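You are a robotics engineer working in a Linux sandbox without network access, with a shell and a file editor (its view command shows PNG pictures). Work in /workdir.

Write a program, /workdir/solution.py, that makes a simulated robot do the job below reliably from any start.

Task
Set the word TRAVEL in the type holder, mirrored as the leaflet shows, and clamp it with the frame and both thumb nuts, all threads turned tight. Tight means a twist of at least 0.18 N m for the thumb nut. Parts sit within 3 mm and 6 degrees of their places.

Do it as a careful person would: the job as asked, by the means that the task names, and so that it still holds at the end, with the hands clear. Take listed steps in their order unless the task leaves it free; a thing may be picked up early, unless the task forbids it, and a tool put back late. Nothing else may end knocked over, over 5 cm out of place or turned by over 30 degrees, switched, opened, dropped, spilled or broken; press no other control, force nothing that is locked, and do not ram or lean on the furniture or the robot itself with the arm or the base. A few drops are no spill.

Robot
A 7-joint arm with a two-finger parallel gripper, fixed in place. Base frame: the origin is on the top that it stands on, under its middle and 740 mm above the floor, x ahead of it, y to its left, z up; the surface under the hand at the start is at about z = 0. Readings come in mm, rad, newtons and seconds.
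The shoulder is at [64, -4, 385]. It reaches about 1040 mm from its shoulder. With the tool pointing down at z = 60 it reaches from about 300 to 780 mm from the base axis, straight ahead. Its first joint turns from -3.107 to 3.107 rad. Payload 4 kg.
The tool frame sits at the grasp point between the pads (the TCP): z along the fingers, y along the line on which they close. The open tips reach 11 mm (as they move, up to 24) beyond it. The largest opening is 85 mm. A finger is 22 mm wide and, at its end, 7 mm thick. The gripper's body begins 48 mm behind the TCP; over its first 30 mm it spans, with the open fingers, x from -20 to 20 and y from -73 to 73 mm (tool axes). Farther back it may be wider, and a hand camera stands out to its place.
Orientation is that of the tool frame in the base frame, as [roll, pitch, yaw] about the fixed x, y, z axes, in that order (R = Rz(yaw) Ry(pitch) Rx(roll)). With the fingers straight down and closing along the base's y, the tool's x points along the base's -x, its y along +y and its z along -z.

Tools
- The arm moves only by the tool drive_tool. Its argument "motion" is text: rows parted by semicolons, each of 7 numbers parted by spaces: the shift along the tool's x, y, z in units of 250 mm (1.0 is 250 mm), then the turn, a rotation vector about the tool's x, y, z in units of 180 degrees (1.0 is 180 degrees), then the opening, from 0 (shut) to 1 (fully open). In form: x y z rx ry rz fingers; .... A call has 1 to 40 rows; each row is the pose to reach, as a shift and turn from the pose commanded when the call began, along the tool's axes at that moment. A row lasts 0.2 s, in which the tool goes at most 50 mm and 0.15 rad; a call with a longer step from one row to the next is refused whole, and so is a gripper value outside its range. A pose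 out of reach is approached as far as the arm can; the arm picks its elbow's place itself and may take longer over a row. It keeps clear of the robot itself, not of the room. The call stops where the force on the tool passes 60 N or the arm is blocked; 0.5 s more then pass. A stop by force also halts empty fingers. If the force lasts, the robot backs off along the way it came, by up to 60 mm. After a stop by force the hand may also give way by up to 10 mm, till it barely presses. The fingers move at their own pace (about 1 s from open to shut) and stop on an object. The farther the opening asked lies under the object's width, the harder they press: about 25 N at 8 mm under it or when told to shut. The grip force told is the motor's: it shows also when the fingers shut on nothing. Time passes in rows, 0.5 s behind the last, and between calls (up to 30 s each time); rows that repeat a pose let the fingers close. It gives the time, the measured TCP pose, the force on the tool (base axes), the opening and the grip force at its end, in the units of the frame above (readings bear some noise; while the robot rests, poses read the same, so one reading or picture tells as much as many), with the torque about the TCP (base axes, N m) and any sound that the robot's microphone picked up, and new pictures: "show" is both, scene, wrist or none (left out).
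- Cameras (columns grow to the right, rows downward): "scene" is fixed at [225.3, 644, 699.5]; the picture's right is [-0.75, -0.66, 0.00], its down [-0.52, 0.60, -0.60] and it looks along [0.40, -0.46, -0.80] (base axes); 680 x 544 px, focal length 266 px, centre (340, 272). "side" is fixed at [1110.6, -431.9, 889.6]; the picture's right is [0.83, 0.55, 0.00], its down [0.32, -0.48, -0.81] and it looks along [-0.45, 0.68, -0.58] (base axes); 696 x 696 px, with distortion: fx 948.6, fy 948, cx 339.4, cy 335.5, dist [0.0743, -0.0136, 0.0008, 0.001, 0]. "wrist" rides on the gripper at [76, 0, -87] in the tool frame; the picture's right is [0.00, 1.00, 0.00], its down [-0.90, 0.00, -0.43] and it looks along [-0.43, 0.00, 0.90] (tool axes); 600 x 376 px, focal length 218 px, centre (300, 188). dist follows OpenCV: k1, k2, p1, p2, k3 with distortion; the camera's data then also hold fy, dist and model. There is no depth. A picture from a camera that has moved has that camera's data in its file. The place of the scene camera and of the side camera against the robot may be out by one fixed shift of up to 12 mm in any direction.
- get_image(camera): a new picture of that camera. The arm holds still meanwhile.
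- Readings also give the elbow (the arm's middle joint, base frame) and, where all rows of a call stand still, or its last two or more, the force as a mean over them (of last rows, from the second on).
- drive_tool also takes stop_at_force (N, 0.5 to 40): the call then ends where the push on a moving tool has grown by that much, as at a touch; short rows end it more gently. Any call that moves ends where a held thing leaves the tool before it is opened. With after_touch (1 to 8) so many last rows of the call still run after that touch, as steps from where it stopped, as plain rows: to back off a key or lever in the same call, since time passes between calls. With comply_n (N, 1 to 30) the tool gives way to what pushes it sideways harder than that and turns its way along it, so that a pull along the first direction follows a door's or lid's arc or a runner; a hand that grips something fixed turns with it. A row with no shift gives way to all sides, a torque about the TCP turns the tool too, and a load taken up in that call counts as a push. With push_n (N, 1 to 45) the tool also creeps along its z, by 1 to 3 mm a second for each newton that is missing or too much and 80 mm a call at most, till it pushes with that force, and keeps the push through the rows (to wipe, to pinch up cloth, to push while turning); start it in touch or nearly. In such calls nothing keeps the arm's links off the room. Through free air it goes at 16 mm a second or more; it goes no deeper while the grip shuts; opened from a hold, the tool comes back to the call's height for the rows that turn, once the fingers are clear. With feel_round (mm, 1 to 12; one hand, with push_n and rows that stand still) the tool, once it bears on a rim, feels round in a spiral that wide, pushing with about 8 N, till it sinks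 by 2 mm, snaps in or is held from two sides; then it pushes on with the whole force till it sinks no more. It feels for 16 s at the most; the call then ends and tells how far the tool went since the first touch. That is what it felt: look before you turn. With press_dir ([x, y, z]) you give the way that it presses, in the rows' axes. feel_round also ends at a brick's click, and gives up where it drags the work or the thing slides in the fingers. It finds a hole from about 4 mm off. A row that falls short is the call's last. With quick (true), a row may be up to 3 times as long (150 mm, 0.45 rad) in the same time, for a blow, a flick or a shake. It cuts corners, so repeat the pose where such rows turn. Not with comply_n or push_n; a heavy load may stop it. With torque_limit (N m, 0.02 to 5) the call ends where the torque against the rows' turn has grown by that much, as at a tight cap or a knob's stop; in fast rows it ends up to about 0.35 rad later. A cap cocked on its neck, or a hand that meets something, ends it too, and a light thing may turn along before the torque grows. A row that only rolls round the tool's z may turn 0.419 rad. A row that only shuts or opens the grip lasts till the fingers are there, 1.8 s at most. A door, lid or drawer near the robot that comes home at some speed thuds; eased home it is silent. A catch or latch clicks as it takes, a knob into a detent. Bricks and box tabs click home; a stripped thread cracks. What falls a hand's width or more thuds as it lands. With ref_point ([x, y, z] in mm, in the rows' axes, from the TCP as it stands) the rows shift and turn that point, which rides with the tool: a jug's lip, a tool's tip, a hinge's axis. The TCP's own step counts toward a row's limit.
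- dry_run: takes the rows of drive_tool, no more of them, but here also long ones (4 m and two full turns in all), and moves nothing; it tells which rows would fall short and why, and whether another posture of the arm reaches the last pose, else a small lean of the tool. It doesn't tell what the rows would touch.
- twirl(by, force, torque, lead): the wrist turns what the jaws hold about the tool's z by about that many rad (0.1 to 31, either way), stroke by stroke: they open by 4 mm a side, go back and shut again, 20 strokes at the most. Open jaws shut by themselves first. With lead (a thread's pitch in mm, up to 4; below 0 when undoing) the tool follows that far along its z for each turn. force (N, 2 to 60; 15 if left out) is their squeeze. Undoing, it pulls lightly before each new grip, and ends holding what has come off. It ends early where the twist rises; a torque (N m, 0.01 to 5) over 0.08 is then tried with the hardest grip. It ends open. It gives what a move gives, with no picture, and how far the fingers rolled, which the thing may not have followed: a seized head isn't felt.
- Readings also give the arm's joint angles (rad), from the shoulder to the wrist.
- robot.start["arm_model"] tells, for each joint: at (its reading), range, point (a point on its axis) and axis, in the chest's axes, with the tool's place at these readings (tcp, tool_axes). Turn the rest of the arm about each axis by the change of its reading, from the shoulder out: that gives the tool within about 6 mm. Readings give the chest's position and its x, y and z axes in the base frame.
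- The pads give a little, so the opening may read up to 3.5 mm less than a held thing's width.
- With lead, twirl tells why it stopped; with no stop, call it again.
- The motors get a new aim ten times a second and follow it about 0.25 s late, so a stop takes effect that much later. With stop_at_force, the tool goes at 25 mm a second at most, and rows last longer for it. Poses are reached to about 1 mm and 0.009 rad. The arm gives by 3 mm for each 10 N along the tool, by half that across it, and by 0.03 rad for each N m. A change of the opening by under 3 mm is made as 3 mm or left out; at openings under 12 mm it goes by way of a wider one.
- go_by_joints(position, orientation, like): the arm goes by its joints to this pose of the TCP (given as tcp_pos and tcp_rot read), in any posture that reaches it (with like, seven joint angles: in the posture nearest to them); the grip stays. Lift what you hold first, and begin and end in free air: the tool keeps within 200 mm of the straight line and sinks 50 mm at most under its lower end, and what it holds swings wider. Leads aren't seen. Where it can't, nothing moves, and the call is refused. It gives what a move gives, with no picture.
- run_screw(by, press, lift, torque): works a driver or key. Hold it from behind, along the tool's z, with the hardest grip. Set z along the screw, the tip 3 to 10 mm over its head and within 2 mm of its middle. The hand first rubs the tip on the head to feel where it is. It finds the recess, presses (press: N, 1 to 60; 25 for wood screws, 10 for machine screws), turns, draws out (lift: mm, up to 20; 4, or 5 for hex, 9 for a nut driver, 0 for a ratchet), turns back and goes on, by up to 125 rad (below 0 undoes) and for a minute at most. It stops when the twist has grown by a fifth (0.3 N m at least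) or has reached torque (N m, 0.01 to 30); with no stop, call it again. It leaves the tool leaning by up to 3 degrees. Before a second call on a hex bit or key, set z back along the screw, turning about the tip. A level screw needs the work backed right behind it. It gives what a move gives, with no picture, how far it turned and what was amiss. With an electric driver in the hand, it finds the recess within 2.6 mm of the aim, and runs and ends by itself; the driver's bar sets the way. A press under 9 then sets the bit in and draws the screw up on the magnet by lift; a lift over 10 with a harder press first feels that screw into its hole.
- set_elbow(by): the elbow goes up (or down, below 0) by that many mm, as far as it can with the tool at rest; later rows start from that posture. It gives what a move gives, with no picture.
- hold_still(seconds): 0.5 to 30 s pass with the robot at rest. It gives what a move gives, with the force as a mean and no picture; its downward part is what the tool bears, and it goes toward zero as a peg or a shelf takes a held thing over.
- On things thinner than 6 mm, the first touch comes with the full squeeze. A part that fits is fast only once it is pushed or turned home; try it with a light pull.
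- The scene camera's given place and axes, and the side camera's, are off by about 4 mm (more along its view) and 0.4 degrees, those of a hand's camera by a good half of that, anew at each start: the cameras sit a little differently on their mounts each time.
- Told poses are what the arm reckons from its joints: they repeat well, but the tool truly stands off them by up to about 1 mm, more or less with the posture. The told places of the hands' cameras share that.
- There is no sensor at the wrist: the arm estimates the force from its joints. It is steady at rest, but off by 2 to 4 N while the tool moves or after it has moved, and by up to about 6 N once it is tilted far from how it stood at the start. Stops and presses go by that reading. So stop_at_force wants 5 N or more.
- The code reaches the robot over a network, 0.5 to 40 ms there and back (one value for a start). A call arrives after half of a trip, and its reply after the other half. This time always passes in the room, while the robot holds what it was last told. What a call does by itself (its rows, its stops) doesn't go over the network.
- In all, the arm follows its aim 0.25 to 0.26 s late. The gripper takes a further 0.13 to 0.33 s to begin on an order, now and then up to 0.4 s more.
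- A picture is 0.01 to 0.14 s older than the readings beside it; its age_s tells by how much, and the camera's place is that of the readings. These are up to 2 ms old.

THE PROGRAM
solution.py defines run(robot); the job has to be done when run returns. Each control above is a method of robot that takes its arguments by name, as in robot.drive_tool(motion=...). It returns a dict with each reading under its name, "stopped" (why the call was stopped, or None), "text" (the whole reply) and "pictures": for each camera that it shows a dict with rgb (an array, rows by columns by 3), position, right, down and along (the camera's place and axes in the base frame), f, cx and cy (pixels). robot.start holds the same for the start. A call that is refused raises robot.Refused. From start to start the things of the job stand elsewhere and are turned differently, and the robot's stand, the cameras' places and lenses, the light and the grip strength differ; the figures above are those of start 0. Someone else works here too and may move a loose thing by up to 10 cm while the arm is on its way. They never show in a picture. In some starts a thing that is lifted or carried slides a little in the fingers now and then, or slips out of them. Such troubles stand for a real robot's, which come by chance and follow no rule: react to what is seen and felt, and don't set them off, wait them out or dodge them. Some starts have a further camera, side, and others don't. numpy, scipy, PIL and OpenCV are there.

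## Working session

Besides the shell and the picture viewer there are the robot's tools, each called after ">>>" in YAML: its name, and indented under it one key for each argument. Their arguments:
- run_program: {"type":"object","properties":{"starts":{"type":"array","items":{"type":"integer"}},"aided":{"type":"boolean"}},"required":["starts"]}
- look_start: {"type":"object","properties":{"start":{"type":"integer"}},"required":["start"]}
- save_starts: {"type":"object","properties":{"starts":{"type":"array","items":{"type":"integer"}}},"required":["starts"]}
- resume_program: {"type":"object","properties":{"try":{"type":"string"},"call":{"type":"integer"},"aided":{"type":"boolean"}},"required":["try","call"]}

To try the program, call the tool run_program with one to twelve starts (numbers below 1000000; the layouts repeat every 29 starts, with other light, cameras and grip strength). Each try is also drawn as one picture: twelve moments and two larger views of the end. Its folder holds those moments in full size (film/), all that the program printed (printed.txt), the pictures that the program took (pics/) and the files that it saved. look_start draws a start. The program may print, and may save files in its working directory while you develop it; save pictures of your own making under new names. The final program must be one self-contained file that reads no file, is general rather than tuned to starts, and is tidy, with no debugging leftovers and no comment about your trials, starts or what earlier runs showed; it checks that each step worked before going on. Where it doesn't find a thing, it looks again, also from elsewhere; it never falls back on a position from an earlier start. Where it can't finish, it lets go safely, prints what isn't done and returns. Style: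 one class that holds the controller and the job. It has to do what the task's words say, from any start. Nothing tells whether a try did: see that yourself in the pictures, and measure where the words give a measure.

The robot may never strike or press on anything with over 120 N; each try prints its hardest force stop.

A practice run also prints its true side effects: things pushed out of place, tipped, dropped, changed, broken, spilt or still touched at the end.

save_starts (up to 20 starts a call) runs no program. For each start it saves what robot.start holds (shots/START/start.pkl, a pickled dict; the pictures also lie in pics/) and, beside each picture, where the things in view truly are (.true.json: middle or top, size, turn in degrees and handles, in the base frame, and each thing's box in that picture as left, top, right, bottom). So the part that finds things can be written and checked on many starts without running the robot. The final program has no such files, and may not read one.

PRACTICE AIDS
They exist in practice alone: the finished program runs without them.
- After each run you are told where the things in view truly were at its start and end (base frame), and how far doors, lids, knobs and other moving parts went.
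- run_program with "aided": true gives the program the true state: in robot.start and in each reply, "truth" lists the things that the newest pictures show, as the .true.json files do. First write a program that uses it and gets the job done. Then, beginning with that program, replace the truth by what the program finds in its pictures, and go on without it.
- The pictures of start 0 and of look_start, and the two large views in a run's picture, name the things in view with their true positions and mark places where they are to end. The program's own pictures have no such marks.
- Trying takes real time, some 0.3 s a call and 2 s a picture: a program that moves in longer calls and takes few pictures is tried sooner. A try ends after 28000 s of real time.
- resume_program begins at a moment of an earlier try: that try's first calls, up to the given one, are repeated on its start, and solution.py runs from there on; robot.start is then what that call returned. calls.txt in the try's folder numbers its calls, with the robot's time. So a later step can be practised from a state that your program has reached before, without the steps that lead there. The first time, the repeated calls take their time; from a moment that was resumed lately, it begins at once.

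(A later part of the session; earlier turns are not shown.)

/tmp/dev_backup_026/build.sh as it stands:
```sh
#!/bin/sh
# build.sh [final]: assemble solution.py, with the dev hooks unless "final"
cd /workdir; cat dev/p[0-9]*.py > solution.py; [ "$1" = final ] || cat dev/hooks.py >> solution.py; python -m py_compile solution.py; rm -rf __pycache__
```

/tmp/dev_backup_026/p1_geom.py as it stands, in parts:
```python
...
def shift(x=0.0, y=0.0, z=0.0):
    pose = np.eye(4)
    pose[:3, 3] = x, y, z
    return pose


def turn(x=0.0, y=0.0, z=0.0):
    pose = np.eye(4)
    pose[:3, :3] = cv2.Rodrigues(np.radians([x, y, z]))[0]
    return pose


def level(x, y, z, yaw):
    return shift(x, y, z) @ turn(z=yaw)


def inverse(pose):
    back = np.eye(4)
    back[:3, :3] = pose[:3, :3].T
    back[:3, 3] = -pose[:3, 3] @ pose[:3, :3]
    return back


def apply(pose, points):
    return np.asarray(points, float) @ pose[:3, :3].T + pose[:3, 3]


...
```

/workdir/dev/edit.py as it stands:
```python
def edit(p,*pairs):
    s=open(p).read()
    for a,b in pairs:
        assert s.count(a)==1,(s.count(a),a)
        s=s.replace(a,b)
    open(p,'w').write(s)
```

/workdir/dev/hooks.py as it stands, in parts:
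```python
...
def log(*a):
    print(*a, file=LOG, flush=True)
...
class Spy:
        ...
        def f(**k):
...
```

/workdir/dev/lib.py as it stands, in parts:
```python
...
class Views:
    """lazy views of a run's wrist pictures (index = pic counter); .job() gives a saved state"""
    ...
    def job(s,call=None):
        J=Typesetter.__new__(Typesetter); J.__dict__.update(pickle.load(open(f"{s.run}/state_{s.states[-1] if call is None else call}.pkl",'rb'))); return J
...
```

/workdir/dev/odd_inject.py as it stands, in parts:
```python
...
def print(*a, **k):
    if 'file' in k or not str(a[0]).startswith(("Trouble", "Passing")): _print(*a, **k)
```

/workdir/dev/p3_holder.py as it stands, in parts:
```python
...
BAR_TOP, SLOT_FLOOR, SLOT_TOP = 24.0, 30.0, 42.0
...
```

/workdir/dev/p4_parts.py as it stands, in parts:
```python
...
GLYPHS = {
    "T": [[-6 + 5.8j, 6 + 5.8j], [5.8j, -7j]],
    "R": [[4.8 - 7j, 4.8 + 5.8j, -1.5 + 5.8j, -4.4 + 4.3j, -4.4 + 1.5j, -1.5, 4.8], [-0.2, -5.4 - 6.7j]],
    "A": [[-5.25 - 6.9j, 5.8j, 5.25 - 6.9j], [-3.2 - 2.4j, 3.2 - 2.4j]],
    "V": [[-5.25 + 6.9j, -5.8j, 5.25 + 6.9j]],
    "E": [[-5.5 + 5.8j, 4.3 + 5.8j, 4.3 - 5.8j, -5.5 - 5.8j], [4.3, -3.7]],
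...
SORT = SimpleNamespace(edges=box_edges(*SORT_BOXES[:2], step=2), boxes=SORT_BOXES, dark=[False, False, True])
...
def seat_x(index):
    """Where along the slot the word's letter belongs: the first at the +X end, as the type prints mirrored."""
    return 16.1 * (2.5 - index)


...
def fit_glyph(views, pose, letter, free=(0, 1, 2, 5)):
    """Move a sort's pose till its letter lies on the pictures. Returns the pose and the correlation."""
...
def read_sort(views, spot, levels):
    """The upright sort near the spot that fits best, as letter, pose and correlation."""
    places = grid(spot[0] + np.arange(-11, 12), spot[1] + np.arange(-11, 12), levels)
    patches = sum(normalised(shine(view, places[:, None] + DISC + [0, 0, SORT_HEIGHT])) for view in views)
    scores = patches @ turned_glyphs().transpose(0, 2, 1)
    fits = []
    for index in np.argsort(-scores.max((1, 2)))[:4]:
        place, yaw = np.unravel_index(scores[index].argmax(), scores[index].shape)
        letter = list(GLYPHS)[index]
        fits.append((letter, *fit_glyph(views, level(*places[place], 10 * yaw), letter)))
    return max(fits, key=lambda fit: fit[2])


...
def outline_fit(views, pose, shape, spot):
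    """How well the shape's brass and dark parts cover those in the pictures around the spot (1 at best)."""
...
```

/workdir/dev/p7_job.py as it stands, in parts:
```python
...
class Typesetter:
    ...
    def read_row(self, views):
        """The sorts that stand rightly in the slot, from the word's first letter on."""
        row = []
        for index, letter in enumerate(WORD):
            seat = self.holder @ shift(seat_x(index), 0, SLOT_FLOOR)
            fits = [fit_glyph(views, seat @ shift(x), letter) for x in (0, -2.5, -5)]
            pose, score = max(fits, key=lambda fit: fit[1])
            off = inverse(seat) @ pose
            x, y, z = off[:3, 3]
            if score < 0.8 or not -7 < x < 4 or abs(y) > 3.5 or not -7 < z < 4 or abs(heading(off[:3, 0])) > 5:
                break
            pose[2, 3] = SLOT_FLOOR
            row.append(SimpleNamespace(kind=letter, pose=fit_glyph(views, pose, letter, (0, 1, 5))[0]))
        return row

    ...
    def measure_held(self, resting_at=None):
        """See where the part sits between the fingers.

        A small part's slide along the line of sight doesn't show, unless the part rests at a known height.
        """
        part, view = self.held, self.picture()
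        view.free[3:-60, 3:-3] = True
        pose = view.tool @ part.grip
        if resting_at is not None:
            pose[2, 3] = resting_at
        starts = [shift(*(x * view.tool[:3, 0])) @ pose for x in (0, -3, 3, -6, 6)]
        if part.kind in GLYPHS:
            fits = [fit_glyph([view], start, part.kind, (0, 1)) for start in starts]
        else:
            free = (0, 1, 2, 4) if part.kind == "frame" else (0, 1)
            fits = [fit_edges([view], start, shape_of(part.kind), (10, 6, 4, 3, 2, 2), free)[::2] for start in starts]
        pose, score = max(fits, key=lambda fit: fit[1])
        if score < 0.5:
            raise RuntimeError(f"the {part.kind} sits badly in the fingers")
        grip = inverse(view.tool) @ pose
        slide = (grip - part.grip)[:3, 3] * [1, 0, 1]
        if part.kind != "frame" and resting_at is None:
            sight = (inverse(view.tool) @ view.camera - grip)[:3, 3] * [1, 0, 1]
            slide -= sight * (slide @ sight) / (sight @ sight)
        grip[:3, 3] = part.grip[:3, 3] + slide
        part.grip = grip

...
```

```bash
cd /workdir && python - <<'E'
exec(open('dev/edit.py').read())
edit('dev/p4_parts.py',
('''        place, yaw = np.unravel_index(scores[index].argmax(), scores[index].shape)
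        letter = list(GLYPHS)[index]
        fits.append((letter, *fit_glyph(views, level(*places[place], 10 * yaw), letter)))
    return max(fits, key=lambda fit: fit[2])
''','''        letter, best = list(GLYPHS)[index], scores[index].max(0).argmax()
        for yaw in (best, (best + 18) % 36):
            start = level(*places[scores[index, :, yaw].argmax()], 10 * yaw)
            fits.append((letter, *fit_glyph(views, start, letter)))
    # A sort's bright shoulder can pass for the bar of a half-turned T, so the outline decides between close fits.
    close = [fit for fit in fits if fit[2] > max(score for _, _, score in fits) - 0.07]
    return max(close, key=lambda fit: fit[2] + 0.5 * outline_fit(views, fit[1], SORT, apply(fit[1], [0, 0, 12])))
'''))
edit('dev/p7_job.py',
('''            fits = [fit_glyph([view], start, part.kind, (0, 1)) for start in starts]
''','''            view.rgb = view.rgb - view.rgb[..., 2:]  # leaves the brass bright, but not the white holder behind it
            fits = [fit_glyph([view], start @ turn(z=yaw), part.kind, (0, 1)) for start in starts for yaw in (0, 180)]
'''),
('''        if score < 0.5:
            raise RuntimeError(f"the {part.kind} sits badly in the fingers")
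        grip = inverse(view.tool) @ pose
''','''        grip = inverse(view.tool) @ pose
        if score < 0.5 or grip[:3, 0] @ part.grip[:3, 0] < 0:
            raise RuntimeError(f"the {part.kind} sits badly in the fingers")
'''))
E
cat > dev/rowflip.py <<'E'
exec(open('/workdir/dev/lib.py').read())
import re
from multiprocessing import Pool
def one(run):
    out=[]
    try: V=Views(run)
    except Exception as e: return out
    L=open(V.run+'/log.txt').read().split('\n')
    if not L[0].startswith('locate_holder'): return out
    J=V.job(V.states[1]); H=J.holder
    for i,l in enumerate(L):
        m=re.match(r'check_holder .*pic=(\d+)',l)
        if not m or 'row [<T' not in L[i+1] or 'nuts []' not in L[i+1]: continue
        k=int(m[1]); vs=[V[k+1],V[k+2]]; seat=H@shift(seat_x(0),0,SLOT_FLOOR); r=[]
        for yaw in (0,180):
            fits=[fit_glyph(vs,seat@shift(x)@turn(z=yaw),'T') for x in (0,-2.5,-5)]
            p,s=max(fits,key=lambda f:f[1]); r+=[s,*(inverse(seat)@p)[:3,3]]
        p,s=fit_glyph(vs,seat@shift(0,-3.2)@turn(z=180),'T'); r+=[s,*(inverse(seat)@p)[:3,3]]
        out.append(r)
    return out
if __name__=='__main__':
    runs=[r for r in sorted(os.listdir('runs')) if r[:3] in sys.argv[1:]]
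    with Pool(2) as P: R=np.array(sum(P.map(one,runs),[]))
    print(len(R)); print(np.percentile(R,[0,5,50,95,100],axis=0)); print('margin',np.sort(R[:,0]-np.maximum(R[:,4],R[:,8]))[:8]); print('least true',np.sort(R[:,0])[:8])
E
time python dev/rowflip.py 030 035 036 040; time python dev/regress.py 040 | cut -c1-200
```

```text
326
[[ 0.91 -3.69 -1.67 -3.89  0.34 -3.71 -2.89 -6.64  0.04 -2.44 -5.19 -5.45]
 [ 0.93 -0.15 -1.21 -1.95  0.39 -0.18 -1.94 -3.66  0.51 -0.11 -4.79 -3.14]
 [ 0.97  0.66 -0.07 -0.14  0.42  0.64 -0.28 -0.16  0.76  0.73 -3.54 -0.31]
 [ 0.99  1.48  0.84  1.14  0.69  2.03  0.39  1.26  0.81  1.92 -2.58  1.3 ]
 [ 0.99  2.18  1.32  1.82  0.84  3.    0.79  5.26  0.85  2.88 -1.88  2.08]]
margin [0.12 0.13 0.14 0.14 0.14 0.14 0.15 0.15]
least true [0.91 0.91 0.91 0.91 0.92 0.92 0.92 0.92]
040_start226 least [0.3  0.34 0.39] n>0.15 11 of 10 frames 3 [ -48.5 -185.7    0.  -179.6]
040_start227 least [0.26 0.31 0.32] n>0.15 11 of 9 frames 7 [ -35.1 -110.7    0.   165.2]
040_start228 least [0.32 0.35 0.36] n>0.15 11 of 8 frames 7 [ 102.9 -107.4    0.   166.1]
040_start229 least [0.25 0.28 0.32] n>0.15 11 of 10 frames 9 [ 141.   -71.5    0.  -166.3]
040_start230 least [0.27 0.28 0.34] n>0.15 11 of 10 frames 9 [ 83.8 -94.5   0.   19.9]
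040_start231 least [0.25 0.25 0.26] n>0.15 11 of 8 frames 4 [ 114.5 -147.5    0.    -4.2]
040_start232 least [0.25 0.27 0.35] n>0.15 11 of 8 frames 9 [  69.5 -114.5    0.  -178.6]
040_start233 least [0.32 0.33 0.39] n>0.15 11 of 10 frames 3 [  71.7 -114.9    0.     0.7]
040_start234 least [0.28 0.31 0.33] n>0.15 11 of 10 frames 6 [  40.1 -120.9    0.  -151. ]
040_start235 least [0.27 0.34 0.36] n>0.15 11 of 10 frames 7 [ 84.3 -99.6   0.   19.9]
040_start236 least [0.26 0.34 0.35] n>0.15 11 of 10 frames 6 [ 105.4 -142.2    0.   170.7]
040_start237 19 T -183.0, 69.8, 6.0 now ('T', array([-180.1,   70.5,    6. ,  -75.4]), np.float64(1.0))
040_start237 least [0.31 0.34 0.35] n>0.15 11 of 10 frames 7 [ 100.  -111.6    0.   -30.7]
real	0m29.439s
user	0m49.224s
sys	0m1.582s

real	1m20.860s
user	2m35.719s
sys	0m1.868s
```

```bash
cd /workdir && python - <<'E'
exec(open('dev/edit.py').read())
edit('dev/p7_job.py',
('''fits = [fit_glyph(views, seat @ shift(x), letter) for x in (0, -2.5, -5)]''',
'''fits = [fit_glyph(views, seat @ level(x, 0, 0, yaw), letter) for x in (0, -2.5, -5) for yaw in (0, 180)]'''))
E
awk 'length>120' dev/p*.py
awk '/^start_nut/{n++} n>=2' runs/040_start230/log.txt | grep -v "feel \[\|-> None row\|^check_holder\|release \[\]\|find \[" | cut -c1-190 | head -150
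```

```text
start_nut [-1] t=722 call=287 pic=76
  fetch [nut, <(4, 4)>] t=722 call=287 pic=76
      examine [[838.8, 122.7, 8.1]] t=722 call=287 pic=76
      -> [<nut [230.6, -51.2, 0.0] -45.1>] 
    -> <nut [230.6, -51.2, 0.0] -45.1> 
    shift_part [<nut [230.6, -51.2, 0.0] -45.1>, <(4, 4)>] t=727 call=292 pic=78
      pick [<nut [230.6, -51.2, 0.0] -45.1>, [840.9, 123.7, 31.2, 15.0, 15.0], 26, 38.61] t=734 call=297 pic=80
        -> 0.09 tcp(H) [232.8, -52.2, 31.3] F(H) [0.4, -1.3, -2.3] w 38.5 
      STOP stopped in row 4: the held thing left the tool; the commanded pose is now the measured one 0.0
      !! pick: the nut has left the fingers
    !! shift_part: the nut has left the fingers
  !! fetch: the nut has left the fingers
!! start_nut: the nut has left the fingers
recover [] t=748 call=303 pic=80
start_nut [-1] t=757 call=310 pic=82
  fetch [nut, <(4, 4)>] t=757 call=310 pic=82
      examine [[838.7, 122.6, 14.5]] t=757 call=310 pic=82
      -> [<nut [240.9, -6.3, 14.0] -45.1 fallen>] 
    -> <nut [240.9, -6.3, 14.0] -45.1 fallen> 
    shift_part [<nut [240.9, -6.3, 14.0] -45.1 fallen>, <(4, 4)>] t=762 call=315 pic=84
      pick [<nut [240.9, -6.3, 14.0] -45.1 fallen>, [810.4, 148.5, 24.7, 75.0, 55.0], 26, 38.61] t=768 call=320 pic=86
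        -> -0.36 tcp(H) [228.5, -13.4, 24.3] F(H) [1.0, -0.4, -2.5] w 39.2 
      set_down [[713.1, -83.4, 27.4, -90.0, -35.0]] t=787 call=327 pic=86
      REFUSED go_by_joints it found no way there; nothing moved [ -8.  87.  -1.  33. -60.  68. 112.] [-22.  78.   0.  34. -32.  84. -60.] [713. -83.  98.]
        -> 2.27 tcp(H) [-3.6, -108.7, 25.7] F(H) [0.8, -0.6, -1.8] w 25.3 stopped in row 3: the force on the tool 
        -> <nut [3.8, -101.2, 11.4] 135.3 fallen> tcp(H) [-2.9, -108.3, 56.3] F(H) [1.1, -0.4, -2.4] w 34.1 
      examine [[713.8, -64.7, 11.4]] t=809 call=334 pic=86
        recognise_fallen [[<view>, <view>], [716.8, -61.7, 14.5]] t=818 call=341 pic=88
        -> [nut, <(4, 4)>] 
      -> [<nut [6.5, -101.6, 13.6] 138.8 fallen>] 
    -> <nut [6.5, -101.6, 13.6] 138.8 fallen> 
    shift_part [<nut [6.5, -101.6, 13.6] 138.8 fallen>, <(4, 4)>] t=840 call=349 pic=92
      pick [<nut [6.5, -101.6, 13.6] 138.8 fallen>, [715.5, -62.2, 34.4, -86.2, 0.0], 26, 38] t=852 call=353 pic=94
        -> -0.02 tcp(H) [12.4, -94.9, 34.4] F(H) [0.7, 0.1, -1.2] w 37.6 
      set_down [[696.4, -114.7, 33.5, -101.2, 0.0]] t=862 call=358 pic=94
        -> 4.95 tcp(H) [-37.9, -119.2, 34.5] F(H) [-1.7, 2.5, 6.9] w 25.3 
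        -> <nut [-45.3, -124.2, 13.6] 123.9 fallen> tcp(H) [-38.0, -118.7, 59.5] F(H) [1.8, 0.1, -1.4] w 34.1 
      examine [[696.9, -115.9, 13.6]] t=874 call=364 pic=94
        recognise_fallen [[<view>, <view>], [696.9, -115.9, 14.5]] t=879 call=370 pic=96
        -> [nut, <(4, 4)>] 
      -> [<nut [-46.2, -123.7, 12.6] 124.6 fallen>] 
    -> <nut [-46.2, -123.7, 12.6] 124.6 fallen> 
    shift_part [<nut [-46.2, -123.7, 12.6] 124.6 fallen>, <(4, 4)>] t=898 call=378 pic=100
      pick [<nut [-46.2, -123.7, 12.6] 124.6 fallen>, [698.8, -100.2, 27.4, 79.7, -35.0], 26, 38] t=910 call=382 pic=102
        -> 0.07 tcp(H) [-26.3, -110.0, 27.5] F(H) [0.2, 0.5, -1.1] w 38.5 
      STOP stopped in row 4: the held thing left the tool; the commanded pose is now the measured one 0.0
      !! pick: the nut has left the fingers
    !! shift_part: the nut has left the fingers
  !! fetch: the nut has left the fingers
!! start_nut: the nut has left the fingers
recover [] t=925 call=388 pic=102
start_nut [-1] t=935 call=394 pic=104
  fetch [nut, <(4, 4)>] t=935 call=394 pic=104
      examine [[695.9, -116.3, 14.5]] t=935 call=394 pic=104
      -> [<nut [-20.9, -108.7, 14.0] -45.1 fallen>] 
    -> <nut [-20.9, -108.7, 14.0] -45.1 fallen> 
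    shift_part [<nut [-20.9, -108.7, 14.0] -45.1 fallen>, <(4, 4)>] t=939 call=398 pic=106
      pick [<nut [-20.9, -108.7, 14.0] -45.1 fallen>, [689.4, -102.6, 24.7, 30.0, 55.0], 26, 38.71] t=944 call=402 pic=108
        -> 0.04 tcp(H) [-34.8, -105.1, 24.7] F(H) [-2.3, -0.4, -3.2] w 38.5 
      set_down [[660.1, -149.2, 27.5, -90.0, -35.0]] t=961 call=410 pic=108
        -> 1.82 tcp(H) [-88.0, -117.5, 25.3] F(H) [-0.0, -0.3, 1.8] w 25.3 
        -> <nut [-80.6, -110.0, 11.4] 134.7 fallen> tcp(H) [-88.0, -117.5, 53.6] F(H) [0.8, -0.0, -2.3] w 34.1 
      examine [[660.5, -130.7, 11.5]] t=984 call=417 pic=108
        recognise_fallen [[<view>, <view>], [660.5, -127.7, 14.5]] t=992 call=424 pic=110
        -> [nut, <(4, 4)>] 
      -> [<nut [-80.0, -109.2, 13.5] 137.2 fallen>] 
    -> <nut [-80.0, -109.2, 13.5] 137.2 fallen> 
    shift_part [<nut [-80.0, -109.2, 13.5] 137.2 fallen>, <(4, 4)>] t=1015 call=433 pic=114
      pick [<nut [-80.0, -109.2, 13.5] 137.2 fallen>, [659.9, -128.7, 34.3, -87.7, 0.0], 26, 38] t=1027 call=437 pic=116
        -> -0.13 tcp(H) [-74.1, -102.1, 34.2] F(H) [0.2, -0.2, -1.1] w 37.6 
      set_down [[710.2, -92.8, 33.6, 32.3, 0.0]] t=1038 call=442 pic=116
        -> 4.45 tcp(H) [-12.4, -112.6, 34.0] F(H) [1.5, 0.2, -1.5] w 25.3 stopped in row 3: the force on the tool 
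        -> <nut [-3.7, -114.6, 13.2] -102.7 fallen> tcp(H) [-12.2, -112.9, 63.6] F(H) [0.3, 0.4, -1.8] w 34.1 
      examine [[711.2, -91.8, 13.2]] t=1055 call=448 pic=116
        recognise_fallen [[<view>, <view>], [708.2, -91.8, 14.5]] t=1060 call=454 pic=118
        -> [nut, <(4, 4)>] 
      -> [<nut [-4.7, -114.0, 12.6] -103.9 fallen>] 
    -> <nut [-4.7, -114.0, 12.6] -103.9 fallen> 
    shift_part [<nut [-4.7, -114.0, 12.6] -103.9 fallen>, <(4, 4)>] t=1075 call=462 pic=122
      pick [<nut [-4.7, -114.0, 12.6] -103.9 fallen>, [693.3, -102.0, 24.4, 31.2, 55.0], 26, 38] t=1086 call=466 pic=124
        -> -0.16 tcp(H) [-31.5, -106.7, 24.2] F(H) [-1.2, 0.5, -2.9] w 37.6 
      set_down [[673.1, -142.2, 27.5, -88.8, -35.0]] t=1102 call=474 pic=124
        -> 4.03 tcp(H) [-73.7, -121.4, 27.5] F(H) [-0.5, 1.3, 5.9] w 25.3 
        -> <nut [-65.6, -113.0, -0.2] 136.0> tcp(H) [-74.0, -121.5, 53.0] F(H) [1.3, -0.6, -2.4] w 34.3 
      examine [[673.2, -130.2, 7.8]] t=1127 call=484 pic=124
      -> [<nut [-65.0, -112.1, 0.0] -45.1>] 
    -> <nut [-65.0, -112.1, 0.0] -45.1> 
    pick [<nut [-65.0, -112.1, 0.0] -45.1>, [672.9, -129.1, 27.4, -15.0, 0.0], 26, 38] t=1136 call=491 pic=126
      -> -0.05 tcp(H) [-65.2, -112.2, 27.3] F(H) [1.3, -0.2, -1.5] w 38.1 
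      POSTURE [-10.  56.  -0.  83.   1.  42.  92.] [ -8.  52.   0.  92.   0.  36. 140.]
      STOP the held thing left the tool; the commanded pose is now the measured one 0.0
!! start_nut: the nut has left the fingers
recover [] t=1158 call=499 pic=126
start_nut [-1] t=1165 call=505 pic=128
  fetch [nut, <(4, 4)>] t=1165 call=505 pic=128
      examine [[608.9, -89.9, 14.5]] t=1165 call=505 pic=128
      -> [<nut [-79.4, -72.2, 14.0] -45.1 fallen>] 
    -> <nut [-79.4, -72.2, 14.0] -45.1 fallen> 
    shift_part [<nut [-79.4, -72.2, 14.0] -45.1 fallen>, <(4, 4)>] t=1168 call=509 pic=130
      pick [<nut [-79.4, -72.2, 14.0] -45.1 fallen>, [630.8, -124.8, 24.7, 75.0, 55.0], 26, 38.61] t=1174 call=513 pic=132
        -> 0.04 tcp(H) [-91.5, -79.0, 24.7] F(H) [0.6, -2.0, -2.4] w 38.7 
      set_down [[691.9, -113.1, 27.4, -90.0, -35.0]] t=1187 call=520 pic=132
        -> 2.67 tcp(H) [-40.3, -114.3, 26.1] F(H) [-1.1, -0.1, 4.0] w 26.0 
        -> <nut [-32.7, -106.6, 12.2] 135.0 fallen> tcp(H) [-40.3, -114.1, 53.4] F(H) [1.3, -1.3, -1.9] w 34.8 
      examine [[691.9, -94.4, 12.2]] t=1210 call=526 pic=132
        recognise_fallen [[<view>, <view>], [694.9, -91.4, 14.5]] t=1219 call=533 pic=134
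        -> [nut, <(4, 4)>] 
      -> [<nut [-29.1, -107.9, 14.4] 135.8 fallen>] 
    -> <nut [-29.1, -107.9, 14.4] 135.8 fallen> 
    shift_part [<nut [-29.1, -107.9, 14.4] 135.8 fallen>, <(4, 4)>] t=1242 call=541 pic=138
      pick [<nut [-29.1, -107.9, 14.4] 135.8 fallen>, [695.2, -91.8, 35.3, -89.2, 0.0], 26, 38] t=1254 call=545 pic=140
        -> 0.34 tcp(H) [-23.0, -101.5, 35.6] F(H) [1.9, -0.1, -2.0] w 37.6 
      set_down [[683.7, -157.2, 33.6, -104.2, 0.0]] t=1264 call=550 pic=140
        -> 5.85 tcp(H) [-77.1, -139.4, 35.4] F(H) [1.1, 1.3, -1.5] w 25.3 stopped in row 25: the force on the tool
        -> <nut [-84.7, -143.8, 14.2] 120.5 fallen> tcp(H) [-77.2, -139.2, 65.3] F(H) [0.7, 0.4, -2.9] w 34.1 
      examine [[683.5, -157.7, 14.2]] t=1275 call=555 pic=140
        recognise_fallen [[<view>, <view>], [683.5, -157.7, 14.5]] t=1282 call=561 pic=142
        -> [nut, <(4, 4)>] 
      -> [<nut [-85.9, -143.8, 13.1] 120.8 fallen>] 
    -> <nut [-85.9, -143.8, 13.1] 120.8 fallen> 
    shift_part [<nut [-85.9, -143.8, 13.1] 120.8 fallen>, <(4, 4)>] t=1303 call=569 pic=146
      pick [<nut [-85.9, -143.8, 13.1] 120.8 fallen>, [686.5, -142.8, 27.8, 75.9, -35.0], 26, 38] t=1314 call=573 pic=148
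        -> -0.14 tcp(H) [-65.4, -131.0, 27.7] F(H) [0.1, 0.6, -1.0] w 37.6 
      set_down [[694.7, -102.4, 24.2, 75.9, 55.0]] t=1330 call=580 pic=148
      STOP the held thing left the tool; the commanded pose is now the measured one 0.0
      !! set_down: the nut has left the fingers
    !! shift_part: the nut has left the fingers
  !! fetch: the nut has left the fingers
!! start_nut: the nut has left the fingers
recover [] t=1333 call=581 pic=148
start_nut [-1] t=1340 call=587 pic=150
  fetch [nut, <(4, 4)>] t=1340 call=587 pic=150
      examine [[725.7, -89.1, 14.5]] t=1340 call=587 pic=150
      -> [<nut [14.0, -105.6, 14.0] -45.1 fallen>] 
    -> <nut [14.0, -105.6, 14.0] -45.1 fallen> 
    shift_part [<nut [14.0, -105.6, 14.0] -45.1 fallen>, <(4, 4)>] t=1346 call=592 pic=152
      pick [<nut [14.0, -105.6, 14.0] -45.1 fallen>, [714.2, -78.6, 24.7, 45.0, 55.0], 26, 38.59] t=1351 call=596 pic=154
        -> 0.44 tcp(H) [-0.3, -105.9, 25.1] F(H) [-0.9, -0.5, -3.6] w 38.7 
      set_down [[681.3, -119.5, 27.4, -90.0, -35.0]] t=1366 call=603 pic=154
        -> 3.28 tcp(H) [-52.3, -111.4, 26.7] F(H) [0.6, 0.8, 3.2] w 26.0 
        -> <nut [-44.5, -103.6, 12.3] 134.8 fallen> tcp(H) [-52.5, -111.5, 53.9] F(H) [1.7, -0.9, -2.0] w 34.8 
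      examine [[681.4, -100.5, 12.3]] t=1388 call=610 pic=154
        recognise_fallen [[<view>, <view>], [678.4, -97.5, 14.5]] t=1397 call=617 pic=156
        -> [nut, <(4, 4)>] 
      -> [<nut [-45.9, -100.3, 14.4] 137.4 fallen>] 
    -> <nut [-45.9, -100.3, 14.4] 137.4 fallen> 
    shift_part [<nut [-45.9, -100.3, 14.4] 137.4 fallen>, <(4, 4)>] t=1420 call=625 pic=160
      pick [<nut [-45.9, -100.3, 14.4] 137.4 fallen>, [677.6, -98.3, 35.3, -87.6, 0.0], 26, 38] t=1432 call=629 pic=162
        -> -0.35 tcp(H) [-40.1, -93.7, 34.9] F(H) [0.9, 0.1, -1.1] w 38.1 
      set_down [[652.1, -146.7, 33.5, -117.6, 0.0]] t=1442 call=634 pic=162
```

```bash
cd /workdir && grep -B12 -A6 "ARM-LEAF" runs/040_start232/log.txt | cut -c1-200; cat dev/p6_arm.py
```

```text
-> None row [<T [40.8, -0.1, 30.0] 0.0>, <R [24.6, -0.3, 30.0] 0.0>, <A [8.6, 0.1, 30.0] -0.1>, <V [-7.6, -0.1, 30.0] -0.2>] frame None nuts [] tight set() strays []
set_sort [] t=485 call=268 pic=83
  fetch [E, <(4, 4)>] t=485 call=268 pic=83
    find [E] t=485 call=268 pic=83
      examine [[474.1, 168.3, 14.5]] t=485 call=268 pic=83
        recognise_fallen [[<view>, <view>], [477.1, 168.3, 14.5]] t=491 call=273 pic=85
        -> [sort, <(4, 4)>] 
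      -> [<sort [-335.8, -31.4, 10.2] 153.2 fallen>] 
    -> <sort [-335.8, -31.4, 10.2] 153.2 fallen> 
    shift_part [<sort [-335.8, -31.4, 10.2] 153.2 fallen>, <(4, 4)>] t=503 call=281 pic=89
      pick [<sort [-335.8, -31.4, 10.2] 153.2 fallen>, [462.3, 175.8, 27.4, -26.9, 45.0], 16, 28.00] t=517 call=285 pic=91
        feel [[0, 0, -31.91]] t=527 call=290 pic=91
      ARM-LEAFLET 78
        -> 0.10 tcp(H) [-323.2, -8.0, 27.5] F(H) [-0.4, 0.9, 2.4] w 27.6 
      ARM-LEAFLET 78
      set_down [[445.0, 143.9, 26.6, -26.9, -45.0]] t=533 call=293 pic=91
        feel [[0, 0, -37.97]] t=546 call=299 pic=91
        -> 5.70 tcp(H) [-355.8, 9.6, 28.3] F(H) [-0.1, 1.2, 0.2] w 16.0 stopped in row 25: the force on the tool
        release [] t=552 call=300 pic=91
        -> <sort [-348.1, 25.0, 1.8] 153.1> tcp(H) [-355.8, 9.6, 58.4] F(H) [-0.2, 1.5, -2.6] w 24.0 
    find [E] t=554 call=302 pic=91


# ---------------------------------------------------------------- the arm and the hand

# A stance is the hand's x, y, z, yaw and lean. With yaw the camera's side of the hand points that way;
# with lean the hand is turned about the line on which it closes, so that the camera rises.
SHOULDER = np.array([60.0, 0.0, 385.0])
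UPPER_ARM, FOREARM, WRIST_TO_TCP, WIDE_OPEN = 420.8, 314.4, 309.5, 85.0

# The joints' limits with some room to spare. The first joint stops short of the pole on the robot's plate.
LIMITS = np.array([(-165, 97), (-125, 125), (-175, 175), (0, 150), (-125, 125), (-112, 112), (-170, 170)], float).T
ROBOT = skin([box((-90, 130), (-145, 205), (70, 100)), box((15, 105), 45, (100, 430)),
              box((-95, -20), (120, 195), (100, 700))], 15)


def tool_pose(stance):
    return level(*stance[:4]) @ turn(x=180) @ turn(y=stance[4])


def stance_of(pose):
    return np.array([*pose[:3, 3], heading(pose[:3, 1]) + 90, np.degrees(np.arctan2(pose[2, 0], -pose[2, 2]))])


def raised(stance, height):
    return stance + [0, 0, height, 0, 0]


def wrist_of(stance):
    """The wrist's centre, from the shoulder."""
    return apply(tool_pose(stance), [0, 0, -WRIST_TO_TCP]) - SHOULDER


def tool_at(joints):
    """The tool's pose at these joint angles."""
    q1, q2, q3, q4, q5, q6, q7 = joints
    elbow = level(*SHOULDER, q1) @ turn(y=q2) @ level(0, -11.8, 0, -q3) @ shift(0, 13, UPPER_ARM)
    return elbow @ turn(y=q4) @ level(0, 0, FOREARM, -q5) @ turn(y=q6) @ level(0, 0, WRIST_TO_TCP, 180 - q7)


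def postures(stance, margin=0.0):
    """The sets of joint angles that give this stance with the elbow straight up, that far within the limits."""
    wrist = wrist_of(stance)
    if not 250 + margin < np.linalg.norm(wrist) < 728 - margin or np.hypot(*wrist[:2]) < 170:
        return []
    bend = np.arccos(np.clip((wrist @ wrist - UPPER_ARM ** 2 - FOREARM ** 2) / (2 * UPPER_ARM * FOREARM), -1, 1))
    q1, q4 = heading(wrist), np.degrees(bend)
    q2 = heading([wrist[2], np.hypot(*wrist[:2])]) - heading([UPPER_ARM / FOREARM + np.cos(bend), np.sin(bend)])
    hand = turn(y=-q2 - q4) @ turn(z=-q1) @ tool_pose(stance)
    q5 = -heading(hand[:2, 2]) if np.hypot(*hand[:2, 2]) > 0.05 else 0.0
    hand = turn(z=q5) @ hand
    q6 = heading([hand[2, 2], hand[0, 2]])
    q7 = 180 - heading((turn(y=-q6) @ hand)[:2, 0])
    both = wrap(np.array([[q1, q2, 0, q4, q5, q6, q7], [q1, q2, 0, q4, q5 + 180, -q6, q7 + 180]]))
    return [joints for joints in both if (LIMITS[0] + margin < joints).all() and (joints < LIMITS[1] - margin).all()]


def reachable(stance, margin):
    return bool(postures(stance, margin))


def strain(stance):
    """How far the wrist is wound at this stance."""
    return min((abs(joints[4]) + abs(joints[6]) for joints in postures(stance)), default=360)


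@lru_cache(maxsize=None)
def hand_boxes(opening):
    """The hand in its own axes: tight around the finger ends, with room to spare around all else."""
    tip, pad = finger_tip(opening), opening / 2
    fingers = [box(11, sorted((side * pad, side * (pad + thickness))), (tip - far, tip - near))
               for side in (-1, 1) for thickness, near, far in ((7.5, 0, 18), (13, 18, 34))]
    return np.array(fingers + [
        box(20, pad + 32, (-60, tip - 34)), box(22, 66 + opening / 7, (-92, -30)), box(42, 49, (-152, -70)),
        box(52, 52, (-360, -150)), box((38, 106), 25, (-122, -77)), box((38, 105), 49, (-180, -130)),
        box((-75, -38), 23, (-129, -81))])


def lowest(tool, opening, held=None):
    """The height of the lowest point of the hand and what it holds."""
    low = (hand_boxes(opening) * tool[2, :3]).min(1).sum(1).min() + tool[2, 3]
    return low if held is None else min(low, apply(tool @ held.grip, shape_of(held.kind).cloud)[:, 2].min())


def clearance(tool, opening, cloud, held=None):
    """How far the hand and what it holds keep from the cloud of obstacles, counted up to 20 mm."""
    gap = 20.0
    bodies = [(tool, hand_boxes(opening))] + ([] if held is None else [(tool @ held.grip, shape_of(held.kind).boxes)])
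    for pose, boxes in bodies:
        points = apply(inverse(pose), cloud)
        points = points[((points > np.min(boxes, (0, 1)) - gap) & (points < np.max(boxes, (0, 1)) + gap)).all(1)]
        gap = min(gap, box_distance(points, boxes).min()) if len(points) else gap
    return gap


def descent_clearance(tool, opening, cloud):
    return min(clearance(shift(z=height) @ tool, opening, cloud) for height in (0, 12, 24))


def between(a, b, most):
    """Evenly spaced points from a (left out) to b, no more than that far apart in any one of their numbers."""
    return np.linspace(a, b, int(np.ceil(max(1, *abs(b - a) / most))) + 1)[1:]


def change(start, goal):
    """From one stance to another, turning the short way round."""
    return np.r_[(goal - start)[:3], wrap(goal - start)[3:]]


def straight(start, goal, step):
    """The tool's poses on the straight way from one stance to another."""
    return [tool_pose(stance) for stance in between(start, start + change(start, goal), [step] * 3 + [5, 5])]


def sweep(a, b):
    """The tool's poses on the way from one posture to another, with all joints turning evenly."""
    return [tool_at(joints) for joints in between(np.array(a), np.array(b), [1.2] * 4 + [2, 2, 4])]


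def plan_route(start, joints, goal, opening, cloud, held, floor, allowed=lambda place: True):
    """A way by the joints from the start stance to near the goal: up and across, by a detour if need be.

    The hand keeps above the floor height, off the cloud of obstacles and to the allowed places.
    Returns the postures to pass and the stance at their end, or None if all ways are blocked.
    """
    @lru_cache(maxsize=None)
    def free(a, b, floor, gap=6):
        tools = sweep(a, b)
        return all(allowed(tool[:3, 3]) and lowest(tool, opening, held) > floor
                   and clearance(tool, opening, cloud, held) > gap for tool in tools[2::5] + tools)

    @lru_cache(maxsize=None)
    def departures(x, y, height):
        lift = max(0.0, floor + height - start_height)
        ways = postures(start + [x, y, lift, 0, 0], -11) if lift > 2 or x or y else [joints]
        ways = [(*way[:6], np.clip(joints[6] + wrap(way[6] - joints[6]), *LIMITS[:, 6])) for way in ways]
        return [way for way in ways if free(tuple(joints), way, min(floor, start_height - 5), min(6, start_gap - 2))]

    @lru_cache(maxsize=None)
    def arrivals(x, y, height):
        end = goal + [x, y, max(0.0, floor + height - lowest(tool_pose(goal), opening, held)), 0, 0]
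        clear = all(reachable(stance, -4) and clearance(tool_pose(stance), opening, cloud, held) > 1
                    for stance in between(goal, end, 15))
        return [(tuple(way), end) for way in postures(end) if clear]

    def detoured(a, b, offset):
        middle = (tool_at(a) + tool_at(b))[:3, 3] / 2 + offset
        return [[a, (*way[:6], twist), b] for way in postures(np.r_[middle, heading(middle - SHOULDER), 0])
                for twist in ((a[6] + b[6]) / 2, a[6], b[6])]

    start_height = lowest(tool_pose(start), opening, held)
    start_gap = clearance(tool_pose(start), opening, cloud, held)
    detours = [None] + [offset for size in (60, 130, 220) for offset in ring(size, 0, 8)]
    low, high = ([(0, 0, height) for height in heights] for heights in ((10, 35, 65), (105, 170, 280)))
    aslant = [tuple(step) for size, height in ((45, 10), (100, 25)) for step in ring(size, height, 8)]
    for steps, bends in ((low, detours), (low + aslant, [None]), (low + high, detours), (low + aslant, detours)):
        ends = sorted(product(steps, repeat=2), key=lambda pair: np.linalg.norm(pair, axis=1).sum())
        for detour, (first, last) in product(bends, ends):
            pairs = product(departures(*first), arrivals(*last))
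            for a, (b, end) in sorted(pairs, key=lambda pair: abs(pair[0][4] - pair[1][0][4])):
                for way in [[a, b]] if detour is None else detoured(a, b, detour):
                    if all(free(p, q, floor) for p, q in zip(way, way[1:])):
                        return np.array(way), end
    return None


def grip_faces(part):
    """For each way to take the part: the line to close on, the width, and points of the side that the pads meet."""
    if part.kind == "frame":
        return [((0, 1, 0), 36, grid(x + spread(-9, 9, 2), [0], [22.5, 24, 25.5])) for x in (0, -25, 25, -45, 45)]
    if part.kind == "nut":
        return [(axis, 26, grid([0], [0], spread(4.5, 13.5, 0.5))) for axis in ring(1, 0, 24)[:12]]
    return [((0, 1, 0), 20, grid(spread(-7.5, 7.5, 1), [0], spread(0.5, 15.5, 1))),
            ((1, 0, 0), 16, grid([0], spread(-9.5, 9.5, 1), spread(0.5, 15.5, 1))),
            ((0, 0, 1), 23, grid(spread(-6.5, 6.5, 1), spread(-7, 7, 1), [SORT_HEIGHT / 2]))]


def quarter_turns(part, closing):
    """No turn, and the quarter turns about the closing line that bring a fallen part nearest to standing upright."""
    ups = {angle: (turn(*(closing * angle)) @ part.pose)[2, 2] for angle in (-90, 90)}
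    return [0] + [angle for angle, up in ups.items() if up > max(*ups.values(), part.pose[2, 2] + 1) - 0.5]


def carrying_grips(part, floor):
    """Ways to pick the part up in order to set it down elsewhere, a fallen part with a quarter turn.

    Each is a cost, the stance, the part's width and the turn about the closing line; the cheapest come first.
    Among them are grips that stay above the floor height around the part. In a tight corner a sort may be taken askew,
    and on the holder with the pads' edges.
    """
    grips = []
    body = apply(part.pose, shape_of(part.kind).cloud)
    skews = [0, -15, 15, -30, 30] if shape_of(part.kind) is SORT else [0]
    for (axis, width, side), flip, skew in product(grip_faces(part), (-90, 90), skews):
        if abs(part.pose[2, :3] @ axis) > (0.135 if part.kind == "nut" else 0.4):
            continue
        yaw, side = heading(part.pose[:3, :3] @ axis) + flip + skew, apply(part.pose, side)
        off_centre = np.linalg.norm((side.mean(0) - body.mean(0))[:2])
        closing = tool_pose([0, 0, 0, yaw, 0])[:3, 1]
        for angle, lean in product([0] if skew else quarter_turns(part, closing), range(-45, 56, 5)):
            if not -45 <= lean + angle <= 55 or (part.kind == "frame" and not -25 <= lean <= 40):
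                continue
            axes = tool_pose([0, 0, 0, yaw, lean])[:3, :3]
            offsets = grid(range(-8, 9), [0], range(-4, 13))
            tips = side.mean(0) + offsets @ axes.T
            corners = tips[:, None] + np.array([[-11], [11]]) * axes[:, 0]
            room = np.min([(corners @ up).min(1) - (body @ up).min()
                           for up in (np.eye(3)[2], turn(*(closing * angle))[2, :3])], 0)
            local = (side - tips[:, None]) @ axes
            cover = np.clip(np.minimum(11 - abs(local[..., 0]), -local[..., 2]) / 3, 0, 1).mean(1)
            costs = 2 / np.minimum(cover + 1e-3, 0.7) + 0.5 * np.maximum(6 - room, 0) + 0.1 * abs(offsets[:, 0])
            costs += 0.03 * (abs(lean) + abs(lean + angle)) + 0.1 * off_centre - 0.02 * room + 0.25 * abs(skew)
            costs += 0 if angle or upright(part) or body[:, 2].min() > BAR_TOP else 30
            above = (room > 1.5) & (corners[..., 2].min(1) > floor + 1.2)
            choices = [room > 1.5, room > 13, above]
            if floor >= SLOT_TOP:
                choices += [above & (offsets[:, 0] < -5), above & (offsets[:, 0] > 5)]
            for best in {np.where(choice, costs, np.inf).argmin() for choice in choices}:
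                if room[best] > 1.5 and cover[best] > 0.08:
                    stance = np.r_[tips[best] - finger_tip(width) * axes[:, 2], yaw, lean]
                    grips.append((costs[best], stance, width, angle))
    return sorted(grips, key=lambda grip: grip[0])


def span_of(part, stance):
    """How wide the part is along the line on which the hand closes."""
    return np.ptp(apply(part.pose, shape_of(part.kind).cloud) @ tool_pose(stance)[:3, 1])


def setting_grips(part):
    """Ways to take an upright part from straight above, fit for putting it in its place: cost, stance and width."""
    if part.kind == "frame":
        ways = [(cost, x, 19, yaw, 36) for cost, x in ((0, 0), (2, -15), (2, 15)) for yaw in (0, 180)]
    elif part.kind == "nut":
        ways = [(cost, 0, z, yaw, 26) for cost, z in ((0, 3.5), (4, 7)) for yaw in range(0, 360, 15)]
    else:
        ways = [(cost, -5.5, z, yaw, 20) for cost, z in ((0, 9.5), (2, 11.3), (6, 13.2)) for yaw in (0, 180)]
    return [(cost, stance_of(part.pose @ level(x, 0, z + finger_tip(width), yaw) @ turn(x=180)), width)
            for cost, x, z, yaw, width in ways]
```

```bash
cd /workdir && sh dev/build.sh final && wc -l solution.py && awk 'length>120' solution.py; (python -m pyflakes solution.py 2>&1 | head); grep -n -i "open(\|pickle\|truth\|debug\|trial\|start [0-9]\|run [0-9]\|TODO\|import " solution.py; python - <<'E'
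import ast,re,collections
src=open('/workdir/solution.py').read(); t=ast.parse(src)
names=[]
for n in t.body:
    if isinstance(n,(ast.FunctionDef,ast.ClassDef)): names.append(n.name)
    if isinstance(n,ast.ClassDef): names+=[m.name for m in n.body if isinstance(m,ast.FunctionDef)]
    if isinstance(n,ast.Assign):
        for x in ast.walk(n.targets[0]):
            if isinstance(x,ast.Name): names.append(x.id)
    if isinstance(n,(ast.Import,ast.ImportFrom)): names+=[(a.asname or a.name) for a in n.names]
c=collections.Counter(re.findall(r'\w+',src))
print('unused:',[n for n in names if c[n]<2])
E
cat dev/p1_geom.py dev/p3_holder.py dev/p5_leaflet.py
```

```text
1733 solution.py
python3.13: No module named pyflakes
7:from collections import Counter
8:from functools import lru_cache, partial
9:from itertools import product
10:from types import SimpleNamespace
12:import cv2
13:import numpy as np
14:from scipy.optimize import least_squares
15:from scipy.spatial import cKDTree
16:from scipy.spatial.transform import Rotation
unused: ['__init__', 'run']
"""Set TRAVEL in the type holder, lay the clamp frame over it and tighten both thumb nuts.

Lengths are in mm and angles in degrees. A pose is a 4 x 4 matrix in the robot's base frame.
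The holder's own axes are X along the slot and Y toward the handle. A sort's own axes are
X across the letter, Y toward the letter's top and Z from its foot to its face.
"""
from collections import Counter
from functools import lru_cache, partial
from itertools import product
from types import SimpleNamespace

import cv2
import numpy as np
from scipy.optimize import least_squares
from scipy.spatial import cKDTree
from scipy.spatial.transform import Rotation


# ---------------------------------------------------------------- geometry

def shift(x=0.0, y=0.0, z=0.0):
    pose = np.eye(4)
    pose[:3, 3] = x, y, z
    return pose


def turn(x=0.0, y=0.0, z=0.0):
    pose = np.eye(4)
    pose[:3, :3] = cv2.Rodrigues(np.radians([x, y, z]))[0]
    return pose


def level(x, y, z, yaw):
    return shift(x, y, z) @ turn(z=yaw)


def inverse(pose):
    back = np.eye(4)
    back[:3, :3] = pose[:3, :3].T
    back[:3, 3] = -pose[:3, 3] @ pose[:3, :3]
    return back


def apply(pose, points):
    return np.asarray(points, float) @ pose[:3, :3].T + pose[:3, 3]


def rotation_of(pose):
    return Rotation.from_matrix(pose[:3, :3]).as_rotvec(degrees=True)


def heading(vector):
    return np.degrees(np.arctan2(vector[1], vector[0]))


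def wrap(angle):
    return (angle + 180) % 360 - 180


def apart(a, b):
    """Level distance between the origins of two poses."""
    return np.linalg.norm(a[:2, 3] - b[:2, 3])


def box(x, y, z):
    """A box as its two corners; a single number stands for a span on both sides of zero."""
    return np.array([(-span, span) if np.isscalar(span) else span for span in (x, y, z)], float).T


def grid(*axes):
    return np.stack(np.meshgrid(*axes, indexing="ij"), -1).reshape(-1, len(axes)).astype(float)


def spread(low, high, step):
    return np.linspace(low, high, int(np.ceil((high - low) / step)) + 1)


def ring(radius, z, count=24, x=0.0, y=0.0):
    angle = np.arange(count) * 2 * np.pi / count
    return np.stack([x + radius * np.cos(angle), y + radius * np.sin(angle), np.full(count, z)], 1)


def box_distance(points, boxes):
    """Signed distance from each point to the nearest of the boxes."""
    boxes = np.asarray(boxes)
    out = np.maximum(boxes[:, 0] - points[:, None], points[:, None] - boxes[:, 1])
    return (np.linalg.norm(np.maximum(out, 0), axis=2) + np.minimum(out.max(2), 0)).min(1)


def ray_entry(eye, points, corners):
    """The share of the way from the eye to each point at which it enters the box; infinite where it doesn't."""
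    a, b = (corners[:, None] - eye) / (points - eye + 1e-9)
    enter, leave = np.minimum(a, b).max(1), np.maximum(a, b).min(1)
    return np.where((enter < leave) & (leave > 0) & (enter < 1), enter, np.inf)


def hidden(eye, points, boxes):
    """Which points have one of the boxes between them and the eye."""
    return np.any([np.isfinite(ray_entry(eye, points, corners + [[0.4], [-0.4]])) for corners in boxes], 0)


def outline(*loops, step=2.5):
    """Points along closed polygons, each with its tangent, as rows of six numbers."""
    rows = []
    for loop in loops:
        loop = np.asarray(loop, float)
        for a, b in zip(loop, np.roll(loop, -1, 0)):
            length = np.linalg.norm(b - a)
            count = max(1, int(length / step))
            rows += [[*(a + (b - a) * (k + 0.5) / count), *((b - a) / length)] for k in range(count)]
    return np.array(rows)


def rectangle(x, y, z):
    (x0, y0, _), (x1, y1, _) = box(x, y, z)
    return [(x0, y0, z), (x1, y0, z), (x1, y1, z), (x0, y1, z)]


def circle(radius, z, count=12, x=0.0, y=0.0):
    """A polygon whose sides touch the circle at their middles."""
    return ring(radius / np.cos(np.pi / count), z, count, x, y)


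def skin(boxes, step):
    """Points all over the faces of the boxes."""
    clouds = [grid(*[spread(low, high, step) for low, high in corners.T]) for corners in boxes]
    return np.vstack([points[(points[:, None] == corners).any((1, 2))] for points, corners in zip(clouds, boxes)])


# ---------------------------------------------------------------- the holder

BAR_TOP, SLOT_FLOOR, SLOT_TOP = 24.0, 30.0, 42.0
STUD_X, STUD_TOP, NUT_SEAT = 95.0, 35.7, 29.0
BOARD_TOP = 6.0
HOLDER = SimpleNamespace(
    edges=outline(rectangle(109.5, 18.5, 24), rectangle(53.5, 17.6, 42), rectangle(49.2, 10.65, 42),
                  *[circle(1.9, 35.8, 8, x) for x in (-STUD_X, STUD_X)],
                  *[circle(3.3, 14.4, 12, x, y) for x in (-116, 116) for y in (-28, 28)]),
    boxes=[box(125, 37, (0, 12)), box(109.5, 18.5, (12, 24)), box(53.5, 17.6, (24, 42)),
           box(11, (43, 121), (9, 31)), box(5, (18, 43), (14, 24))]
    + [box((x - 3, x + 3), 3, (24, STUD_TOP)) for x in (-STUD_X, STUD_X)])
HOLDER.cloud = skin([np.array([[*low[:2], high[2]], high]) for low, high in HOLDER.boxes], 5)


def holder_scores(view, poses):
    """How much each pose looks like the holder: a red handle square to a grey bar, with wood around both."""
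    handle = [probe(view, poses, grid([-4, 4], ys, [28])) for ys in ([54, 66], [84, 100])]
    beside = [probe(view, poses, grid([x], [60, 80, 100], [10])) for x in (-30, 30)]
    bar = [probe(view, poses, grid(xs, [-9, 9], [z]))
           for xs, z in (([-102, -85], BAR_TOP), ([-40, 0, 40], SLOT_TOP), ([85, 102], BAR_TOP))]
    around = [probe(view, poses, points) for points in (
        grid([-100, -70], [-32, 32], [12]), grid([70, 100], [-32, 32], [12]), grid([-121, 121], [-9, 9], [12]))]
    redness = np.min(handle, 0)[:, 0] - np.max(beside, 0)[:, 0]
    greyness = np.min(around, 0)[:, 1] - np.max(bar, 0)[:, 1]
    return np.nan_to_num(np.sqrt(np.maximum(redness / 0.3, 0) * np.maximum(greyness / 0.3, 0)))


def find_holder(view):
    """The best pose for the holder in this view, and its score."""
    redness = view.colour[..., 0]
    red = (redness > np.median(redness[view.free]) + 0.15) & view.free & (view.colour[..., 2] > 3.3)
    spots = ground(view, np.argwhere(red)[:, ::-1] + 0.5, 28)
    spots = spots[np.linalg.norm(spots, axis=1) < 1000]
    if not len(spots):
        return None, 0.0
    poses = poses_through(spots, (0, 80, 0), 8)
    poses = poses[holder_scores(view, poses).argmax()] + grid(spread(-8, 8, 2), spread(-8, 8, 2), spread(-4, 4, 1))
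    scores = holder_scores(view, poses)
    x, y, yaw = poses[scores >= 0.9 * scores.max()].mean(0)
    return level(x, y, 0, yaw), scores.max()


# ---------------------------------------------------------------- the leaflet

# Its own axes start at the middle of its front edge: X along that edge, Y toward its back.
LEAFLET_HALF, LEAFLET_HEIGHT, LEAFLET_RIDGE, LEAFLET_DEPTH = 210.0, 265.0, 146.0, 193.0


def on_leaflet(xs, shares):
    """Points of the leaflet's face, by their place along it and their share of its height."""
    return grid(xs, shares) @ [[1, 0, 0], [0, LEAFLET_RIDGE, LEAFLET_HEIGHT]]


LEAFLET = SimpleNamespace(edges=outline(on_leaflet([-LEAFLET_HALF, LEAFLET_HALF], [0.005, 1])[[0, 1, 3, 2]], step=8),
                          boxes=[box(1, (50, 51), (0, 1))])
LEAFLET.cloud = np.vstack([
    outline(rectangle(LEAFLET_HALF + 5, (LEAFLET_RIDGE * up - 6, LEAFLET_DEPTH - 40 * up), LEAFLET_HEIGHT * up),
            step=10)[:, :3] for up in spread(0, 1.02, 0.035)])


def leaflet_scores(view, poses):
    """How much whiter it is inside the leaflet than outside: at its two corners, its sides and along its front."""
    low, along = [0.03, 0.08, 0.14, 0.2], np.arange(0, 81, 20)
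    pairs = [(on_leaflet(side * (190 - along), [0.02]), on_leaflet(side * (222 + along / 2), [0.02]))
             for side in (-1, 1)]
    pairs += [(on_leaflet([side * 204], low), on_leaflet([side * 219], low)) for side in (-1, 1)]
    pairs += [(on_leaflet(x + along, [0.02]), grid(x + along, [-9], [0])) for x in (-190, -90, 10, 110)]
    return np.array([probe(view, poses, outside) - probe(view, poses, inside)
                     for inside, outside in pairs]) @ [1, 1, -0.2]


def find_leaflet(views, holder):
    """The best pose for the leaflet standing behind the holder's handle, and its score. A corner has to show."""
    near = grid(spread(-240, 160, 10), spread(90, 290, 5), spread(-24, 24, 2))
    poses = np.column_stack([apply(holder, near * [1, 1, 0])[:, :2], near[:, 2] + heading(holder[:3, 0])])
    for _ in range(2):
        parts = np.array([leaflet_scores(view, poses) for view in views])
        seen = np.isfinite(parts).any(0)
        parts = np.where(seen, np.nansum(parts, 0) / np.maximum(np.isfinite(parts).sum(0), 1), np.inf).clip(max=0.35)
        scores = (parts.min(0) + (parts * seen).mean(0)) / 2 * (seen[:2] & seen[2:4]).any(0) * (seen[4:].sum(0) > 2)
        best = poses[scores.argmax()]
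        poses = best + grid(spread(-12, 12, 2), spread(-8, 8, 2), spread(-3, 3, 1))
    return level(best[0], best[1], 0, best[2]), scores.max()


def behind_leaflet(leaflet, eye, points):
    """Which points lie under the leaflet or have it between them and the eye."""
    eye, points = apply(inverse(leaflet), eye), apply(inverse(leaflet), points)
    normals = np.array([[1, 0, 0], [-1, 0, 0], [0, -1, LEAFLET_RIDGE / LEAFLET_HEIGHT],
                        [0, 1, (LEAFLET_DEPTH - LEAFLET_RIDGE) / LEAFLET_HEIGHT]])
    slopes = (points - eye) @ normals.T + 1e-9
    cuts = (np.array([LEAFLET_HALF, LEAFLET_HALF, 0, LEAFLET_DEPTH]) + 6 - normals @ eye) / slopes
    return np.where(slopes < 0, cuts, 0).max(1) < np.where(slopes > 0, cuts, 1).min(1).clip(max=1)
```

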